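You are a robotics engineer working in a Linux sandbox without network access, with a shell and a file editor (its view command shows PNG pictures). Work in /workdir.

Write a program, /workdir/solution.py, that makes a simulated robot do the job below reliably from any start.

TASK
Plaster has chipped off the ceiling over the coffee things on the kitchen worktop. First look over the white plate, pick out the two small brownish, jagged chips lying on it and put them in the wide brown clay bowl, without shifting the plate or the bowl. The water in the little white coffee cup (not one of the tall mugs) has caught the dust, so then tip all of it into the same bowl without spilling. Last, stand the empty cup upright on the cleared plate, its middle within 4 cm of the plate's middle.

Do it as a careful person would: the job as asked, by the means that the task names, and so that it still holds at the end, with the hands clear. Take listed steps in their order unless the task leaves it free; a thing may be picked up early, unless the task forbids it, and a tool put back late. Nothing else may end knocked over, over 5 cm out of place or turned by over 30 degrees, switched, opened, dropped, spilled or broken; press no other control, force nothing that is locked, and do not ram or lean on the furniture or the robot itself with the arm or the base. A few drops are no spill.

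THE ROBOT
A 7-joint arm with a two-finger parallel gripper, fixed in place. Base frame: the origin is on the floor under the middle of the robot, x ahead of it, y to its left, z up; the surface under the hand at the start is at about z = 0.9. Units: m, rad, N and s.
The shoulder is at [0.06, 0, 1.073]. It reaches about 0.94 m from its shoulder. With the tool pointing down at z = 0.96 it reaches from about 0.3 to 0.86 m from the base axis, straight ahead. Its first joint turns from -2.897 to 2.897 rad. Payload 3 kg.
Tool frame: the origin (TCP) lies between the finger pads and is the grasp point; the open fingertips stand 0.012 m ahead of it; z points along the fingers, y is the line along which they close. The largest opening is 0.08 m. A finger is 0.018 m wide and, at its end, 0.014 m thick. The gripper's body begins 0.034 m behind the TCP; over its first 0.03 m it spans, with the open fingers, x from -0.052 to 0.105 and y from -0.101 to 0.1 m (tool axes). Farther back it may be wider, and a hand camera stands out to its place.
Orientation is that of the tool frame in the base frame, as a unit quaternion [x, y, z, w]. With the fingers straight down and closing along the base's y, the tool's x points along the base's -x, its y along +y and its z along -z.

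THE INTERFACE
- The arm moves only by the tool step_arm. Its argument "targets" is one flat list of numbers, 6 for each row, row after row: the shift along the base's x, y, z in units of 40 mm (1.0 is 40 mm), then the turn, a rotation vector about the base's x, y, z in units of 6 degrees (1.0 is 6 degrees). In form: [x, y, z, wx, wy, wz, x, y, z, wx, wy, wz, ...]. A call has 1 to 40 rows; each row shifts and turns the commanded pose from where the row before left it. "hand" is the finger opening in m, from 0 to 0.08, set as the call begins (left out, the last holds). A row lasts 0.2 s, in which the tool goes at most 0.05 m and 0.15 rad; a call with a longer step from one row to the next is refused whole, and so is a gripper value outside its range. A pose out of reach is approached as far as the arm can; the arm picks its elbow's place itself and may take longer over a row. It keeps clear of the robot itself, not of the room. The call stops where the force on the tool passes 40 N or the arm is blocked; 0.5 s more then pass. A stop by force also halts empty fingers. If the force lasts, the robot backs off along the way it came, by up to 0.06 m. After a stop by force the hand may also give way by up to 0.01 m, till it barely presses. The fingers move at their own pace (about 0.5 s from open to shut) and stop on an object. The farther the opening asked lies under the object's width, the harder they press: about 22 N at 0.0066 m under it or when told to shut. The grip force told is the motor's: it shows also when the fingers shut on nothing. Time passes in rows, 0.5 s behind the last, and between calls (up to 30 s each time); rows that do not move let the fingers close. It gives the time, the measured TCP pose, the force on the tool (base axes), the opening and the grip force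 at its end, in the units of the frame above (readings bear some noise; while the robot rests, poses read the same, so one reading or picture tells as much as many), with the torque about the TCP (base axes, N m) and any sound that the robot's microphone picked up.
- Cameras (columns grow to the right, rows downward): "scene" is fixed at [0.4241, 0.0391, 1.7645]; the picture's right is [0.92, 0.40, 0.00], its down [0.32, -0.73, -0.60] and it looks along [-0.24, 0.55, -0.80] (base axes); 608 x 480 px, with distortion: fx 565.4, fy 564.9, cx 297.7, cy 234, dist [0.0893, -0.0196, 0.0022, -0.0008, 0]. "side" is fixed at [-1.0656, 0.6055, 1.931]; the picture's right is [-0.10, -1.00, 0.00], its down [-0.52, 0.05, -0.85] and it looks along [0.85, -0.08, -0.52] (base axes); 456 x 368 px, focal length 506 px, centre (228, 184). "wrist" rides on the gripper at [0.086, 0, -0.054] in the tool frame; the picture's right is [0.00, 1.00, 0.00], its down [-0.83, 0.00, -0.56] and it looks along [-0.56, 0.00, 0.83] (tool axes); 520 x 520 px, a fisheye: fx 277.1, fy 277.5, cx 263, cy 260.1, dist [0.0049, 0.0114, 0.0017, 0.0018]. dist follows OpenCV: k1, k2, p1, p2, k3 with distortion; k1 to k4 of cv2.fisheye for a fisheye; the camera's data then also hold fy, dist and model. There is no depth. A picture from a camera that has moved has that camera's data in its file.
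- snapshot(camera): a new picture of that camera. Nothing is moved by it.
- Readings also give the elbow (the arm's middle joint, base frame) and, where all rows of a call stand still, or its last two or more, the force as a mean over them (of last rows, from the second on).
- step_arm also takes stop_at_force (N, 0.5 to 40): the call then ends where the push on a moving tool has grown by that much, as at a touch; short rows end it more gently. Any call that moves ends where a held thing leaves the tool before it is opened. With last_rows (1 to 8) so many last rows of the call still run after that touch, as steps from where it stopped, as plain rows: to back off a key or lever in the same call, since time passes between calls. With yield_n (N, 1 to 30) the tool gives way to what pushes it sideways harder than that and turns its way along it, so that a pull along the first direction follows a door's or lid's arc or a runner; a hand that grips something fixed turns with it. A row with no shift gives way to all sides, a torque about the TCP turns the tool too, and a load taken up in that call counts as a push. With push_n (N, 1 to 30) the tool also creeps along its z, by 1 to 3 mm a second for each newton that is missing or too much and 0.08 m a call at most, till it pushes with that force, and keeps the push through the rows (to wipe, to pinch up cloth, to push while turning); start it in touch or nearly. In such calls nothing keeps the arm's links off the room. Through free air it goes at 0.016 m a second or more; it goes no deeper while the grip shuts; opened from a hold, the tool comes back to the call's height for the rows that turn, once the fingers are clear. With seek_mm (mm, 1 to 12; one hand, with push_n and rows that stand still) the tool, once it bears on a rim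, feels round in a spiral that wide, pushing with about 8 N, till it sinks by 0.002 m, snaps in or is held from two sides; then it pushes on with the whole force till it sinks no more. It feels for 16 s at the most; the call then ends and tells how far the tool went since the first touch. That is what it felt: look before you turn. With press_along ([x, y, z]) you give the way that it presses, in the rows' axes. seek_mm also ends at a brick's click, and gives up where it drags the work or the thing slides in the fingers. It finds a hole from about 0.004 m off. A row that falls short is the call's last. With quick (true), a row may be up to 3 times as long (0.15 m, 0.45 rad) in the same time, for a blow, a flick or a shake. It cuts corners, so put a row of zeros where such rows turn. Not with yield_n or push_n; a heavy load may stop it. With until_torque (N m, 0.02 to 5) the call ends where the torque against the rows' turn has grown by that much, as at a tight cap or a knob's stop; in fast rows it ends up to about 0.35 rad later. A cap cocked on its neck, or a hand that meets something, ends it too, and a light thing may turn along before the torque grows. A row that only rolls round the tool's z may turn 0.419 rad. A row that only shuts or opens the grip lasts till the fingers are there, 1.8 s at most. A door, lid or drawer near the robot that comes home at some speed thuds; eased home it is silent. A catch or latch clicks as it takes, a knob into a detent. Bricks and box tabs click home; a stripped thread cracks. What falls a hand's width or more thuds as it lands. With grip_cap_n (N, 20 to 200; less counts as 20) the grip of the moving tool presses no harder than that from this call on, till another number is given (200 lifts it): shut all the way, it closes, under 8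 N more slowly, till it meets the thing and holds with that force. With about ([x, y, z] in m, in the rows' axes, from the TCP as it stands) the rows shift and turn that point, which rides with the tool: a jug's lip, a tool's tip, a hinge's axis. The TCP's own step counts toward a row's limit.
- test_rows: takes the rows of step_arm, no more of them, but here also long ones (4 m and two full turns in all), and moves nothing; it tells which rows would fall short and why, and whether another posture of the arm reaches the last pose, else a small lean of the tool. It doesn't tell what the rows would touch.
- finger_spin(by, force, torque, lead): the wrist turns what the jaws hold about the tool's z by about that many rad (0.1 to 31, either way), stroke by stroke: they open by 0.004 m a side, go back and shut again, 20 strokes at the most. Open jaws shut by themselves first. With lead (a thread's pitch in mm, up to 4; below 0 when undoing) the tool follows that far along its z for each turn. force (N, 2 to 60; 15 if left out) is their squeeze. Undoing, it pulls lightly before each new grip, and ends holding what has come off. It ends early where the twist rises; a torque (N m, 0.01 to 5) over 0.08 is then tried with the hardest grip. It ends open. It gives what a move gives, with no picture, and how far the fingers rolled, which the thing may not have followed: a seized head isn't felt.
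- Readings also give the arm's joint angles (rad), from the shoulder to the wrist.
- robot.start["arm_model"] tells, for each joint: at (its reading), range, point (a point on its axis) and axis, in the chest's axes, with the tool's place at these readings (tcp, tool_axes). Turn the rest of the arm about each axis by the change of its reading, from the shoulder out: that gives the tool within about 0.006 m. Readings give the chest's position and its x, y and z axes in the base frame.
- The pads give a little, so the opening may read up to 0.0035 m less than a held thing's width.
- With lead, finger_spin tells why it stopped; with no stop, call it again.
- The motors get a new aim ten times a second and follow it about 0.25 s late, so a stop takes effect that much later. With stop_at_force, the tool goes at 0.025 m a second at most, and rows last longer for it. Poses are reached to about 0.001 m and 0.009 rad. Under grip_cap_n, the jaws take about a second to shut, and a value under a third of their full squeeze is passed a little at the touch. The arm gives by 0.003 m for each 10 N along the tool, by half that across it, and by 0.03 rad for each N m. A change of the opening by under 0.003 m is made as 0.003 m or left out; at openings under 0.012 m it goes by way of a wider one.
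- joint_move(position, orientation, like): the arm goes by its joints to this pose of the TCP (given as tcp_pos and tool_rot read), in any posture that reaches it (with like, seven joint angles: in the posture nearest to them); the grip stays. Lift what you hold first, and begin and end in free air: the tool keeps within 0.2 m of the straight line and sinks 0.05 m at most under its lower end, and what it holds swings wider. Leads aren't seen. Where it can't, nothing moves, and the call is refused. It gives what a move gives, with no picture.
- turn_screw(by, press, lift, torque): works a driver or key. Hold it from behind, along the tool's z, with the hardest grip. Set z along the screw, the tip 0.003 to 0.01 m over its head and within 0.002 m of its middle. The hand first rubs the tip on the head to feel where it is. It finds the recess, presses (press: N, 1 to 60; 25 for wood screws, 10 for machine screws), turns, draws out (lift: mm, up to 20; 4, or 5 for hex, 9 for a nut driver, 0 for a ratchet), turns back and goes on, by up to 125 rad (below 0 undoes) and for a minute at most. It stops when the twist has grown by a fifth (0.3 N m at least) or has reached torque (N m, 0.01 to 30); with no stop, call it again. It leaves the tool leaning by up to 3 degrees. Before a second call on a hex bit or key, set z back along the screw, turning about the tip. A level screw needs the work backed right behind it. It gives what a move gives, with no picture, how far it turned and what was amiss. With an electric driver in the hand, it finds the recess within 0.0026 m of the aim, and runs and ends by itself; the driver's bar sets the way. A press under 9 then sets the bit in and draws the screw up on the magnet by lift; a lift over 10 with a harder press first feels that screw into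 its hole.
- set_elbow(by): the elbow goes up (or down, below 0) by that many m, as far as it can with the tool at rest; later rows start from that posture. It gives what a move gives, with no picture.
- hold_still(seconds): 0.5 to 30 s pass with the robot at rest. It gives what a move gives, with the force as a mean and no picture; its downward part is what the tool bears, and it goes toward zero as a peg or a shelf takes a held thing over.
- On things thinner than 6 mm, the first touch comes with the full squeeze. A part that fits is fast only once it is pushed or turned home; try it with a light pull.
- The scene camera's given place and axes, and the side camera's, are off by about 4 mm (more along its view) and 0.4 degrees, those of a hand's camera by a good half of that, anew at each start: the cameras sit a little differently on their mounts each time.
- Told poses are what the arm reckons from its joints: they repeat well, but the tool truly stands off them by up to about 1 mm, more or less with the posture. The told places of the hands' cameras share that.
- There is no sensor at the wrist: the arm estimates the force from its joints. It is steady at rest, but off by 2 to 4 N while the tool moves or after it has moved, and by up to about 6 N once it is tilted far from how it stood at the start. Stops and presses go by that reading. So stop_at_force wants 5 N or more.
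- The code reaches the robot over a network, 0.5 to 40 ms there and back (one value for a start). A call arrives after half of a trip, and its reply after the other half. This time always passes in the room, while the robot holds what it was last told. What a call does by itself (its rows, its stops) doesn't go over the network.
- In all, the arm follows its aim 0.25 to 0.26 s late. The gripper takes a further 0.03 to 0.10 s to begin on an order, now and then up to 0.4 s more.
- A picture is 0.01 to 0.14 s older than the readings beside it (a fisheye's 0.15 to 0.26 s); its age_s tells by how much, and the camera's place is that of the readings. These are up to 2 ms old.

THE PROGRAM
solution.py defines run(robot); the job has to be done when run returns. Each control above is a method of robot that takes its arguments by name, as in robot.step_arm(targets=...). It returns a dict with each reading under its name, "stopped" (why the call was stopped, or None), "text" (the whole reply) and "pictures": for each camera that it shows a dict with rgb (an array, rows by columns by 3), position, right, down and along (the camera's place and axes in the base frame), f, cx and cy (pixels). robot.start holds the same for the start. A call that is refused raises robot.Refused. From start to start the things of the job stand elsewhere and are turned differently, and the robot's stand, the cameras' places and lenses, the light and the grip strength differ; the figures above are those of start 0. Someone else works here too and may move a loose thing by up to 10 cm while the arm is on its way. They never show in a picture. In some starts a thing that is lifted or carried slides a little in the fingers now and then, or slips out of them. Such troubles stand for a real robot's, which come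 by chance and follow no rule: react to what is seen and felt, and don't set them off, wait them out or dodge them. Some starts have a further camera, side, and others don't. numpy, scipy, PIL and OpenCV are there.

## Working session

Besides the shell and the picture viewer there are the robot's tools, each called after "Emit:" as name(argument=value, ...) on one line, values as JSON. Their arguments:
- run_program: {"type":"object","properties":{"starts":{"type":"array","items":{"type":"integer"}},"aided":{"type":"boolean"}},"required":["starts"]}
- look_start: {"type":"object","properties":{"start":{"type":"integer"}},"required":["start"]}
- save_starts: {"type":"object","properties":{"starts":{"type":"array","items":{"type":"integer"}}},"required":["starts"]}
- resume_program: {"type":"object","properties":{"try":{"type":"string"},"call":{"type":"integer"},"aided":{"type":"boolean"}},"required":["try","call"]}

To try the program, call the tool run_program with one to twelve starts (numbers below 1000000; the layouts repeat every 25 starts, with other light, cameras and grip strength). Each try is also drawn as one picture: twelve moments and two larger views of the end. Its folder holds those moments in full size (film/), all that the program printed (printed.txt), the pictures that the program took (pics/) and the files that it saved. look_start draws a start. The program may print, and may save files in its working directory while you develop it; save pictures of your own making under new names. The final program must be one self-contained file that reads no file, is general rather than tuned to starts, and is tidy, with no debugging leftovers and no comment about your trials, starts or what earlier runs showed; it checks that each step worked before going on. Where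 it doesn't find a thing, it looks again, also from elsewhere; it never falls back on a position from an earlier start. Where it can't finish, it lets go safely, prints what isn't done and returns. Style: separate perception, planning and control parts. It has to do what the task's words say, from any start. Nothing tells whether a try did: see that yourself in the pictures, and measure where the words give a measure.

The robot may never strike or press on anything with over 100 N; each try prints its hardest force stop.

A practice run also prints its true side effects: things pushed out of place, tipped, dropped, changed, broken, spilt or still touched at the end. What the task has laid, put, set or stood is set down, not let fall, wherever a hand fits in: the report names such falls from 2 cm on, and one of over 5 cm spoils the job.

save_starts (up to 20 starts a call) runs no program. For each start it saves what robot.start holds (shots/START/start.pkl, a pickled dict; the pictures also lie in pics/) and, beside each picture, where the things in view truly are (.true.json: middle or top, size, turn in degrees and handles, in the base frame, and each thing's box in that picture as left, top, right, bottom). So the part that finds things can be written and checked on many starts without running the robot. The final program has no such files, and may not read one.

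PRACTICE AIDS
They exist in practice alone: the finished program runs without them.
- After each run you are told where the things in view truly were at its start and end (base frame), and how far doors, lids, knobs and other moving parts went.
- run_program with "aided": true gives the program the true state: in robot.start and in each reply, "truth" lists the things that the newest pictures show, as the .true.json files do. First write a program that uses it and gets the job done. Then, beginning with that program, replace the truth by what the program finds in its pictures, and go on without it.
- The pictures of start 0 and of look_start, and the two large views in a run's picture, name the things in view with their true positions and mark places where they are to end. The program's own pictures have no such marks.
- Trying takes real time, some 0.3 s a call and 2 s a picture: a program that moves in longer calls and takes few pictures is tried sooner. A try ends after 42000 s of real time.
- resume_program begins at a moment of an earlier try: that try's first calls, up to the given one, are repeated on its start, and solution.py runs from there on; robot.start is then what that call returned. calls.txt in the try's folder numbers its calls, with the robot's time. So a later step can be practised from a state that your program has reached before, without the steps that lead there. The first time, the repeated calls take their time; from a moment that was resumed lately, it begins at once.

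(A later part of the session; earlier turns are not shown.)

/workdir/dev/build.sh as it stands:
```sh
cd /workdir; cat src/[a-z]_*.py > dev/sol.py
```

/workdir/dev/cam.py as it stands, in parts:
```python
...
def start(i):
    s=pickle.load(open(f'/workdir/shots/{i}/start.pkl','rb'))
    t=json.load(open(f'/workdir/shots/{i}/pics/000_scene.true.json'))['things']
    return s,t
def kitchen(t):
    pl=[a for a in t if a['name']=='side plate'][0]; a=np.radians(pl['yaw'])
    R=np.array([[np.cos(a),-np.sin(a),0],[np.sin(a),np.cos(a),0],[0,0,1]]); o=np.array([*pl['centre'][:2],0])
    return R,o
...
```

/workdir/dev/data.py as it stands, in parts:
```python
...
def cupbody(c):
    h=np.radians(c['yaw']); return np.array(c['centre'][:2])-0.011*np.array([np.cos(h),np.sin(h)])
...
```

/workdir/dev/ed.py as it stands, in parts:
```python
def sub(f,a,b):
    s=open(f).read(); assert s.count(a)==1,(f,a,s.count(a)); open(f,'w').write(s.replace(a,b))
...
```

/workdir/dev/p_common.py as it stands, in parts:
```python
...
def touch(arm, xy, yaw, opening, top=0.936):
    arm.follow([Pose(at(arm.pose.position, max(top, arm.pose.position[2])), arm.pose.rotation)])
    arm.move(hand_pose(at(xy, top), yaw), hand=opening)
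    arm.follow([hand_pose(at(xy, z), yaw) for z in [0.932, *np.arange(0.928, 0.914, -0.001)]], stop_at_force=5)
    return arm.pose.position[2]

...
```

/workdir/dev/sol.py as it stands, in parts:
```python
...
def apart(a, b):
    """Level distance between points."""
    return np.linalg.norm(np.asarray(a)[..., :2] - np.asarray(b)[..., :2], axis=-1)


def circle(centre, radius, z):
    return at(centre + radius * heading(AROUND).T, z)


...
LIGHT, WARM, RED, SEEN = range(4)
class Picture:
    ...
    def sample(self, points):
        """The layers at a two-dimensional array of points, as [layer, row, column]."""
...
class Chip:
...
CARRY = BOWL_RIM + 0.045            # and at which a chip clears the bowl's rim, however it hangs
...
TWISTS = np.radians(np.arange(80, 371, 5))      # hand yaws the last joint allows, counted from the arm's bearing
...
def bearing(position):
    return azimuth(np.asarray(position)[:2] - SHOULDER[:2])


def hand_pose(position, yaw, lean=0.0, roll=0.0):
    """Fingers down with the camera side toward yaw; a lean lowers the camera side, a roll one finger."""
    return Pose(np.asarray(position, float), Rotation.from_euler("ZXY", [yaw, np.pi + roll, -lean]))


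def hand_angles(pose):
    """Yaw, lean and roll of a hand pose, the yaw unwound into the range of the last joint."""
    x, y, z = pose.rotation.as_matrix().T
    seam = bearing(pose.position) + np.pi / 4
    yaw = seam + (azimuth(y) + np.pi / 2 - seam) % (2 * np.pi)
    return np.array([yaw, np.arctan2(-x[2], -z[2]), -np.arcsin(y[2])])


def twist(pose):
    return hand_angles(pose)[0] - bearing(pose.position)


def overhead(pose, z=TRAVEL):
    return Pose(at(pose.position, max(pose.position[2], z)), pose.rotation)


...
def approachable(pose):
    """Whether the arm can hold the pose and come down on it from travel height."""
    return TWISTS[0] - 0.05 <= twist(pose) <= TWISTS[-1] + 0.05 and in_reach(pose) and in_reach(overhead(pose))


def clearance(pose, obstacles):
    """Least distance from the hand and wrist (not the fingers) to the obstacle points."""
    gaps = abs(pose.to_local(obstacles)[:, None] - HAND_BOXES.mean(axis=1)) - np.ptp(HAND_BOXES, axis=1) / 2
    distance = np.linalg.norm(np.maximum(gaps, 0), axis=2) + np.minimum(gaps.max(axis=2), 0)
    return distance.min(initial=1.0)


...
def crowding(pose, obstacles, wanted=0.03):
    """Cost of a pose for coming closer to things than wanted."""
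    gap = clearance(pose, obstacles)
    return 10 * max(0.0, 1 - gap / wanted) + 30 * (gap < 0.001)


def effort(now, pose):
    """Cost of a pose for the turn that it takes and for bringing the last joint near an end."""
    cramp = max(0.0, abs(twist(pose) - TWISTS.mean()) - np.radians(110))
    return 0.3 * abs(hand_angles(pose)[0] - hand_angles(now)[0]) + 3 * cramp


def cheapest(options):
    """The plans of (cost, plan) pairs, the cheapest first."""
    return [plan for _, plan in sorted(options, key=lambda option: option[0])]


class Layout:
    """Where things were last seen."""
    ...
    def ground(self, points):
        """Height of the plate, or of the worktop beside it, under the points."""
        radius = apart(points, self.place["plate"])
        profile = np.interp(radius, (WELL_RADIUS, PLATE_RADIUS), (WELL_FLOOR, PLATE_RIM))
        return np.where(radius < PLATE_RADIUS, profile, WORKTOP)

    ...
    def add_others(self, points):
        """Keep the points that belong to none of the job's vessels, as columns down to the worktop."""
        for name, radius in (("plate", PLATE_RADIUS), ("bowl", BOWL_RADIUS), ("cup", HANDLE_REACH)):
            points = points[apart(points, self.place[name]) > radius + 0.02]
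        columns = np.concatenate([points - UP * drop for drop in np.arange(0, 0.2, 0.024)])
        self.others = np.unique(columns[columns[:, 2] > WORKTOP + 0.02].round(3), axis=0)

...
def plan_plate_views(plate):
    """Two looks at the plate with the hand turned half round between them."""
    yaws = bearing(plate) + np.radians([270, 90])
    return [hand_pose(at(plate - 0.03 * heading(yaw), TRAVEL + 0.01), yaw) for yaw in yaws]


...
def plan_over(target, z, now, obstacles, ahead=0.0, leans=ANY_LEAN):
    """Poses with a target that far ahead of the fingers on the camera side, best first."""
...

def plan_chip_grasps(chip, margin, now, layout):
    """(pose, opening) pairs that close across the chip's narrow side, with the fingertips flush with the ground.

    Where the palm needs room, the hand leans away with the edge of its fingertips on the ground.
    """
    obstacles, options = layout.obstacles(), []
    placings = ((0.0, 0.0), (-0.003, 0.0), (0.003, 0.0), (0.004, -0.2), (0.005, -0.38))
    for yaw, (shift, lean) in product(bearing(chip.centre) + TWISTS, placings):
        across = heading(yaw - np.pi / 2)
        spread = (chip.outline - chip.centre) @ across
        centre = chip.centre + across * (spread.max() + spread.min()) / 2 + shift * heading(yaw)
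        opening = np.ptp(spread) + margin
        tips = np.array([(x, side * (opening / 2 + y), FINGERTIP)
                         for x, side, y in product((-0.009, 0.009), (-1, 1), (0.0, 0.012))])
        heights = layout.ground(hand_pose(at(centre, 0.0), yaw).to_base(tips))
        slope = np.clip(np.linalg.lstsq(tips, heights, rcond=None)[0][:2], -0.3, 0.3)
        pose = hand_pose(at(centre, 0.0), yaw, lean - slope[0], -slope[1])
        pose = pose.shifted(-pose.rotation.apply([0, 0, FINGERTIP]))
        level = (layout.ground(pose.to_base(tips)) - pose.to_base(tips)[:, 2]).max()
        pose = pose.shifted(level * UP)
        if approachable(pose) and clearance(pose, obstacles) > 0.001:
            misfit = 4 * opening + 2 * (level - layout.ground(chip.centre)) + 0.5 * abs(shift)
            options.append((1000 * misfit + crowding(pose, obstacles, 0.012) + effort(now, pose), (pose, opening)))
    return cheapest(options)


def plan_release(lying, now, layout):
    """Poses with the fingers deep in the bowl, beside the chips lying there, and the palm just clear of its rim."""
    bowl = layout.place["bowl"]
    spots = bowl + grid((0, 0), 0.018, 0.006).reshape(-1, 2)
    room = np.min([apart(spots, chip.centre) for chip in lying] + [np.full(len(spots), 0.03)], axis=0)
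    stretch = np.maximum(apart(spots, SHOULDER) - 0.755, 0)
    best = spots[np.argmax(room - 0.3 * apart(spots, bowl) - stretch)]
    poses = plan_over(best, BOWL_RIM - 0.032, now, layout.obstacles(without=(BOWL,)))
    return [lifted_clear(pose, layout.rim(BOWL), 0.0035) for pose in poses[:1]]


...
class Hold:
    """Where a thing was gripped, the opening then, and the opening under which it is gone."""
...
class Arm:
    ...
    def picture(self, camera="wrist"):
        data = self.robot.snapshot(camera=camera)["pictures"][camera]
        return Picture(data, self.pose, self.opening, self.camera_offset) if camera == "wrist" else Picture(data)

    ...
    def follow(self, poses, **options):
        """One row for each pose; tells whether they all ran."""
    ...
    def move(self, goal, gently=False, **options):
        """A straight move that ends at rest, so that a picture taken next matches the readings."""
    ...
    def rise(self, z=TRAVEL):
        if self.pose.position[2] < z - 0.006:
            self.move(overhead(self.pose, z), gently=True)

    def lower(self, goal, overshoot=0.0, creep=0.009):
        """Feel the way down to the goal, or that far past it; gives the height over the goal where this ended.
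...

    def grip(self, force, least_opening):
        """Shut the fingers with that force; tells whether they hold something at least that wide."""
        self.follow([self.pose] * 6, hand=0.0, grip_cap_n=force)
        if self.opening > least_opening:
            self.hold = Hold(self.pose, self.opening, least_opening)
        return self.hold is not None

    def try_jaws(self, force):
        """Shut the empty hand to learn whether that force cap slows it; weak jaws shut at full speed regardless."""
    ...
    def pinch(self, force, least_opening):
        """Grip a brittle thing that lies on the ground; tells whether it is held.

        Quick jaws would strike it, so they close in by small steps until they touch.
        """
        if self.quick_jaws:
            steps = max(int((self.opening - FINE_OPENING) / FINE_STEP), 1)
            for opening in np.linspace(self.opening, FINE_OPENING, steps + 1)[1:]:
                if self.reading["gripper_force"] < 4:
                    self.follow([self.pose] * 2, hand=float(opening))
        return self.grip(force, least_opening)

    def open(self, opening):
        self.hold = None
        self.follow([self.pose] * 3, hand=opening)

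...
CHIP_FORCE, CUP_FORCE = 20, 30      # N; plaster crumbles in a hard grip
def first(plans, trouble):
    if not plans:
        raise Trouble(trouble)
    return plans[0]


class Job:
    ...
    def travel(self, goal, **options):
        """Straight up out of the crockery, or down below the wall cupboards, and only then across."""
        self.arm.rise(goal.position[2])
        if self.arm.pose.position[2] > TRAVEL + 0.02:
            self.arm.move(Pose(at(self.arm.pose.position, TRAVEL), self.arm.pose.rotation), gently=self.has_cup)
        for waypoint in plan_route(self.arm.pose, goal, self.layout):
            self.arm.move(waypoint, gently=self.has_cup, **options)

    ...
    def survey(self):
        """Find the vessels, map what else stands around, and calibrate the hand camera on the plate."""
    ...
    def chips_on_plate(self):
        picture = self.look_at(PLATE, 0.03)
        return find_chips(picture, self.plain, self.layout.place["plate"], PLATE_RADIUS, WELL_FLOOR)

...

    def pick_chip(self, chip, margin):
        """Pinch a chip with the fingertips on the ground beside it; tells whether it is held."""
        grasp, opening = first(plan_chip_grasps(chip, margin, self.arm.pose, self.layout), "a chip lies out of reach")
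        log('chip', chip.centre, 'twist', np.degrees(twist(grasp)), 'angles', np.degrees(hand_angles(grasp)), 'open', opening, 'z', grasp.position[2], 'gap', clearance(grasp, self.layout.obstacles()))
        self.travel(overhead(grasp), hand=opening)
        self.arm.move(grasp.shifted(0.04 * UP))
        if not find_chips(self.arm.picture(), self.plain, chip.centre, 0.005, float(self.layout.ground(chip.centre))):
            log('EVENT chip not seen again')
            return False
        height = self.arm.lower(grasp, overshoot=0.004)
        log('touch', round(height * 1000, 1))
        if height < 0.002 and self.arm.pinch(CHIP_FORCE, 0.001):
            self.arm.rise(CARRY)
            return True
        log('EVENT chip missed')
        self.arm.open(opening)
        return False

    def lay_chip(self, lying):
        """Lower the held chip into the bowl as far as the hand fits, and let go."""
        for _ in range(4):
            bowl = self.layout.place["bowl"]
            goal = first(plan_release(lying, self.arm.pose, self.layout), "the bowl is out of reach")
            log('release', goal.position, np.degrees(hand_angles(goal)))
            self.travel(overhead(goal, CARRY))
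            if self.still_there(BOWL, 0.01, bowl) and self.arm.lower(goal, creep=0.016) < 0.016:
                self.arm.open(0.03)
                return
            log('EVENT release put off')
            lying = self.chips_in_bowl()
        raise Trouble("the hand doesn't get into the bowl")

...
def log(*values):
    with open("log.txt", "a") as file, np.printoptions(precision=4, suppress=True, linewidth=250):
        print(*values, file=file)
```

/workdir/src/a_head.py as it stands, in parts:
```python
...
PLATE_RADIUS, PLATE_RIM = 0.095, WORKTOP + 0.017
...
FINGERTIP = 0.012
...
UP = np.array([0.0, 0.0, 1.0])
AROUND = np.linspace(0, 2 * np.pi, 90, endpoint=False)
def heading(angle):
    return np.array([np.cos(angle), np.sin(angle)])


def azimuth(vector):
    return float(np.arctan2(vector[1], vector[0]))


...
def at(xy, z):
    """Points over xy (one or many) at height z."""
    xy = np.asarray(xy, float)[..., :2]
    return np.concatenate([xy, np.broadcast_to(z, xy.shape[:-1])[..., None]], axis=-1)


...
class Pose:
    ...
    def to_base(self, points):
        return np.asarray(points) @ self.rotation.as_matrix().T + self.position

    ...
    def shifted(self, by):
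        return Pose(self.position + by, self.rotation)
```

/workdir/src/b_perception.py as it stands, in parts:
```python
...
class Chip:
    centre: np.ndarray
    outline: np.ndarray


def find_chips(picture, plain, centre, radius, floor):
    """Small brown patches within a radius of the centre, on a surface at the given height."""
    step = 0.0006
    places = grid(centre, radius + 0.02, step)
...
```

Emit:
run_program(starts=[603,612,613,412], aided=true)

```text
start 603: the program ran to its end; ended at 262 s after 142 calls; force stops 0; side effects: none; picture: runs/063_start603/film.png
truly, at the start (base frame, m): plaster flake middle [0.229, 0.511, 0.91], turned 0.0 degrees; clay bowl middle [0.541, 0.539, 0.931], turned -7.0 degrees; plaster flake middle [0.29, 0.55, 0.91], turned 1.0 degrees; coffee cup middle [0.073, 0.694, 0.926], turned -49.0 degrees; side plate middle [0.26, 0.53, 0.908], turned 0.0 degrees
truly, at the end (base frame, m): plaster flake middle [0.228, 0.513, 0.91], turned 0.0 degrees; clay bowl middle [0.541, 0.539, 0.931], turned -7.0 degrees; plaster flake middle [0.269, 0.543, 0.91], turned 55.0 degrees; coffee cup middle [0.073, 0.694, 0.926], turned -49.0 degrees; side plate middle [0.258, 0.533, 0.908], turned 1.0 degrees; mug middle [0.396, 0.808, 0.947], turned 10.0 degrees; mug middle [0.225, 0.881, 0.947], turned 80.0 degrees; cream pot middle [0.075, 0.815, 0.933], turned 0.0 degrees; mug middle [0.325, 0.899, 0.947], turned -20.0 degrees; cleaning cloth middle [-0.09, 0.579, 0.905], its own corners [[-0.134, 0.525, 0.903], [-0.129, 0.523, 0.905], [-0.127, 0.524, 0.906], [-0.132, 0.527, 0.909]], 27% lying open; storage crock middle [0.505, 0.83, 0.985], turned 0.0 degrees; mug middle [0.119, 0.903, 0.947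], turned 170.0 degrees; oven timer dial middle [0.506, 0.28, 0.785], turned to -0.0 degrees (shut 0.0, open 270.0); crock lid middle [0.505, 0.83, 1.086], turned 0.0 degrees; cinnamon jar middle [0.06, 0.935, 0.944], turned 0.0 degrees
truly, parts that move: oven timer dial turns from 0 (shut) to 270 (open) degrees: -0 at the start, -0 to -0 on the way, -0 at the end
200 t0.1 |2.6s u19.6 w4.6 g22 | w4.6
239 t-0.5 |1.9s u19.9 w13.6 g21 | w13.2
215 t-0.5 |1.6s u14.7 w4.4 g20L | w4.4
236 t-0.5 |1.6s u14.7 w4.0 g30L | w4.2
227 t-0.4 |1.4s u11.4 w4.2 g35L | w4.4
239 t-0.7 |1.4s u14.8 w4.0 g15L | w3.7
227 t-0.4 |1.9s u19.9 w13.4 g19 | w13.4
215 t-0.4 |1.4s u14.5 w4.2 g25L | w4.2
239 t-0.2 |2.4s u19.7 w4.2 g22 | w4.2
236 t-0.3 |2.6s u19.8 w4.6 g21 | w4.6

start 612: the program ran to its end; ended at 260 s after 142 calls; force stops 0; side effects: none; picture: runs/063_start612/film.png
truly, at the start (base frame, m): plaster flake middle [0.179, 0.511, 0.91], turned 0.0 degrees; clay bowl middle [0.458, 0.619, 0.931], turned -104.0 degrees; plaster flake middle [0.24, 0.55, 0.91], turned 1.0 degrees; coffee cup middle [0.025, 0.545, 0.926], turned -49.0 degrees; side plate middle [0.21, 0.53, 0.908], turned 0.0 degrees
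truly, at the end (base frame, m): plaster flake middle [0.178, 0.514, 0.91], turned -1.0 degrees; clay bowl middle [0.458, 0.619, 0.931], turned -104.0 degrees; plaster flake middle [0.224, 0.54, 0.911], turned 12.0 degrees; coffee cup middle [0.025, 0.545, 0.926], turned -49.0 degrees; side plate middle [0.208, 0.535, 0.908], turned 0.0 degrees; mug middle [0.346, 0.808, 0.947], turned 10.0 degrees; mug middle [0.175, 0.881, 0.947], turned 80.0 degrees; cream pot middle [0.025, 0.815, 0.933], turned 0.0 degrees; mug middle [0.275, 0.899, 0.947], turned -20.0 degrees; cleaning cloth middle [-0.14, 0.579, 0.905], its own corners [[-0.184, 0.525, 0.903], [-0.179, 0.523, 0.905], [-0.177, 0.524, 0.906], [-0.182, 0.527, 0.909]], 27% lying open; oven timer dial middle [0.456, 0.28, 0.785], turned to -0.0 degrees (shut 0.0, open 270.0); storage crock middle [0.455, 0.83, 0.985], turned 0.0 degrees; mug middle [0.069, 0.903, 0.947], turned 170.0 degrees; crock lid middle [0.455, 0.83, 1.086], turned 0.0 degrees
truly, parts that move: oven timer dial turns from 0 (shut) to 270 (open) degrees: -0 at the start, -0 to -0 on the way, -0 at the end
194 t1.0 |2.8s u20.0 w4.0 g20 | w4.0
227 t0.4 |1.4s u14.7 w3.6 g38L | w4.0
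236 t0.2 |1.5s u15.4 w3.3 g15L | w3.0
230 t0.2 |2.1s u20.3 w4.3 g17 | w4.3
227 t0.4 |1.4s u14.9 w3.3 g38L | w3.6
230 t0.2 |1.4s u14.7 w3.6 g14L | w3.6
236 t0.3 |1.5s u14.3 w4.0 g38L | w4.3
236 t0.4 |2.2s u19.8 w4.0 g19 | w4.0
224 t0.5 |2.1s u20.0 w13.5 g18 | w12.9
191 t0.4 |2.0s u20.0 w13.5 g18 | w13.5

start 613: the program ran to its end; ended at 275 s after 146 calls; force stops 0; side effects: none; picture: runs/063_start613/film.png
truly, at the start (base frame, m): plaster flake middle [0.179, 0.461, 0.91], turned 0.0 degrees; clay bowl middle [0.485, 0.503, 0.931], turned 161.0 degrees; plaster flake middle [0.24, 0.5, 0.91], turned 1.0 degrees; coffee cup middle [0.031, 0.585, 0.926], turned -155.0 degrees; side plate middle [0.21, 0.48, 0.908], turned 0.0 degrees; cream pot middle [0.025, 0.765, 0.933], turned 0.0 degrees; cleaning cloth middle [-0.14, 0.529, 0.905], its own corners [[-0.184, 0.475, 0.903], [-0.179, 0.473, 0.905], [-0.177, 0.474, 0.906], [-0.182, 0.477, 0.909]], 27% lying open; mug middle [0.175, 0.831, 0.947], turned 80.0 degrees; mug middle [0.069, 0.853, 0.947], turned 170.0 degrees
truly, at the end (base frame, m): plaster flake middle [0.176, 0.463, 0.91], turned 1.0 degrees; clay bowl middle [0.485, 0.503, 0.931], turned 161.0 degrees; plaster flake middle [0.22, 0.489, 0.91], turned 49.0 degrees; coffee cup middle [0.031, 0.585, 0.926], turned -155.0 degrees; side plate middle [0.205, 0.484, 0.908], turned 2.0 degrees; mug middle [0.346, 0.758, 0.947], turned 10.0 degrees; programme dial middle [0.04, 0.362, 0.763], turned to 0.0 degrees (shut 0.0, open 300.0); mug middle [0.175, 0.831, 0.947], turned 80.0 degrees; cream pot middle [0.025, 0.765, 0.933], turned 0.0 degrees; spin speed dial middle [-0.06, 0.362, 0.755], turned to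 60.0 degrees (shut 0.0, open 120.0); mug middle [0.275, 0.849, 0.947], turned -20.0 degrees; storage crock middle [0.455, 0.78, 0.985], turned 0.0 degrees; cleaning cloth middle [-0.14, 0.529, 0.905], its own corners [[-0.184, 0.475, 0.903], [-0.179, 0.473, 0.905], [-0.177, 0.474, 0.906], [-0.182, 0.477, 0.909]], 27% lying open; oven timer dial middle [0.456, 0.23, 0.785], turned to -0.0 degrees (shut 0.0, open 270.0); mug middle [0.069, 0.853, 0.947], turned 170.0 degrees; crock lid middle [0.455, 0.78, 1.086], turned 0.0 degrees
truly, parts that move: programme dial turns from 0 (shut) to 300 (open) degrees: 0 at the start, 0 to 0 on the way, 0 at the end; spin speed dial turns from 0 (shut) to 120 (open) degrees: 60 at the start, 60 to 60 on the way, 60 at the end; oven timer dial turns from 0 (shut) to 270 (open) degrees: -0 at the start, -0 to -0 on the way, -0 at the end
182 t1.0 |2.4s u20.2 w4.2 g18 | w3.9
236 t0.3 |2.5s u19.6 w4.4 g18 | w4.4
239 t0.2 |2.4s u19.7 w4.4 g18 | w4.4
236 t0.7 |2.5s u20.4 w4.4 g18 | w4.4
239 t0.2 |2.4s u20.2 w4.4 g18 | w4.4
245 t0.3 |2.2s u19.7 w4.9 g18 | w4.9
236 t0.1 |2.8s u19.8 w4.4 g18 | w4.4
230 t0.2 |1.4s u16.2 w3.9 g25L | w4.2
230 t0.3 |2.5s u19.8 w4.4 g18 | w4.4
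233 t0.3 |2.4s u19.9 w4.2 g18 | w4.2

start 412: the program ran to its end; ended at 285 s after 172 calls; force stops 1, the hardest at 40 N; side effects: none; picture: runs/063_start412/film.png
truly, at the start (base frame, m): plaster flake middle [0.179, 0.511, 0.91], turned 0.0 degrees; clay bowl middle [0.458, 0.619, 0.931], turned -104.0 degrees; plaster flake middle [0.24, 0.55, 0.91], turned 1.0 degrees; coffee cup middle [0.025, 0.545, 0.926], turned -49.0 degrees; side plate middle [0.21, 0.53, 0.908], turned 0.0 degrees
truly, at the end (base frame, m): plaster flake middle [0.178, 0.515, 0.91], turned 1.0 degrees; clay bowl middle [0.458, 0.619, 0.931], turned -104.0 degrees; plaster flake middle [0.22, 0.542, 0.91], turned 58.0 degrees; coffee cup middle [0.025, 0.545, 0.926], turned -49.0 degrees; side plate middle [0.208, 0.536, 0.908], turned 1.0 degrees; mug middle [0.346, 0.808, 0.947], turned 10.0 degrees; mug middle [0.175, 0.881, 0.947], turned 80.0 degrees; cream pot middle [0.025, 0.815, 0.933], turned 0.0 degrees; mug middle [0.275, 0.899, 0.947], turned -20.0 degrees; cleaning cloth middle [-0.14, 0.579, 0.905], its own corners [[-0.184, 0.525, 0.903], [-0.179, 0.523, 0.905], [-0.177, 0.524, 0.906], [-0.182, 0.527, 0.909]], 27% lying open; storage crock middle [0.455, 0.83, 0.985], turned 0.0 degrees; oven timer dial middle [0.456, 0.28, 0.785], turned to -0.0 degrees (shut 0.0, open 270.0); mug middle [0.069, 0.903, 0.947], turned 170.0 degrees; crock lid middle [0.455, 0.83, 1.086], turned 0.0 degrees; cinnamon jar middle [0.01, 0.935, 0.944], turned 0.0 degrees
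truly, parts that move: oven timer dial turns from 0 (shut) to 270 (open) degrees: -0 at the start, -0 to -0 on the way, -0 at the end
197 t0.4 |1.8s u19.4 w5.7 g4 | w5.7
230 t0.4 |1.7s u19.7 w4.8 g20 | w4.8
227 t0.7 |1.7s u19.5 w13.0 g21 | w13.0
212 t0.3 |1.8s u19.9 w4.6 g21 | w4.6
224 t0.3 |1.7s u20.1 w4.6 g20 | w4.6
236 t0.4 |2.2s u20.1 w4.8 g21 | w4.8
224 t0.3 |1.8s u19.8 w4.4 g21 | w4.4
233 t0.2 |1.7s u19.9 w4.4 g22 | w4.4
230 t0.4 |1.5s u20.1 w13.0 g21 | w13.0
215 t0.4 |0.7s u2.2 w5.5 g5! | w5.3
```

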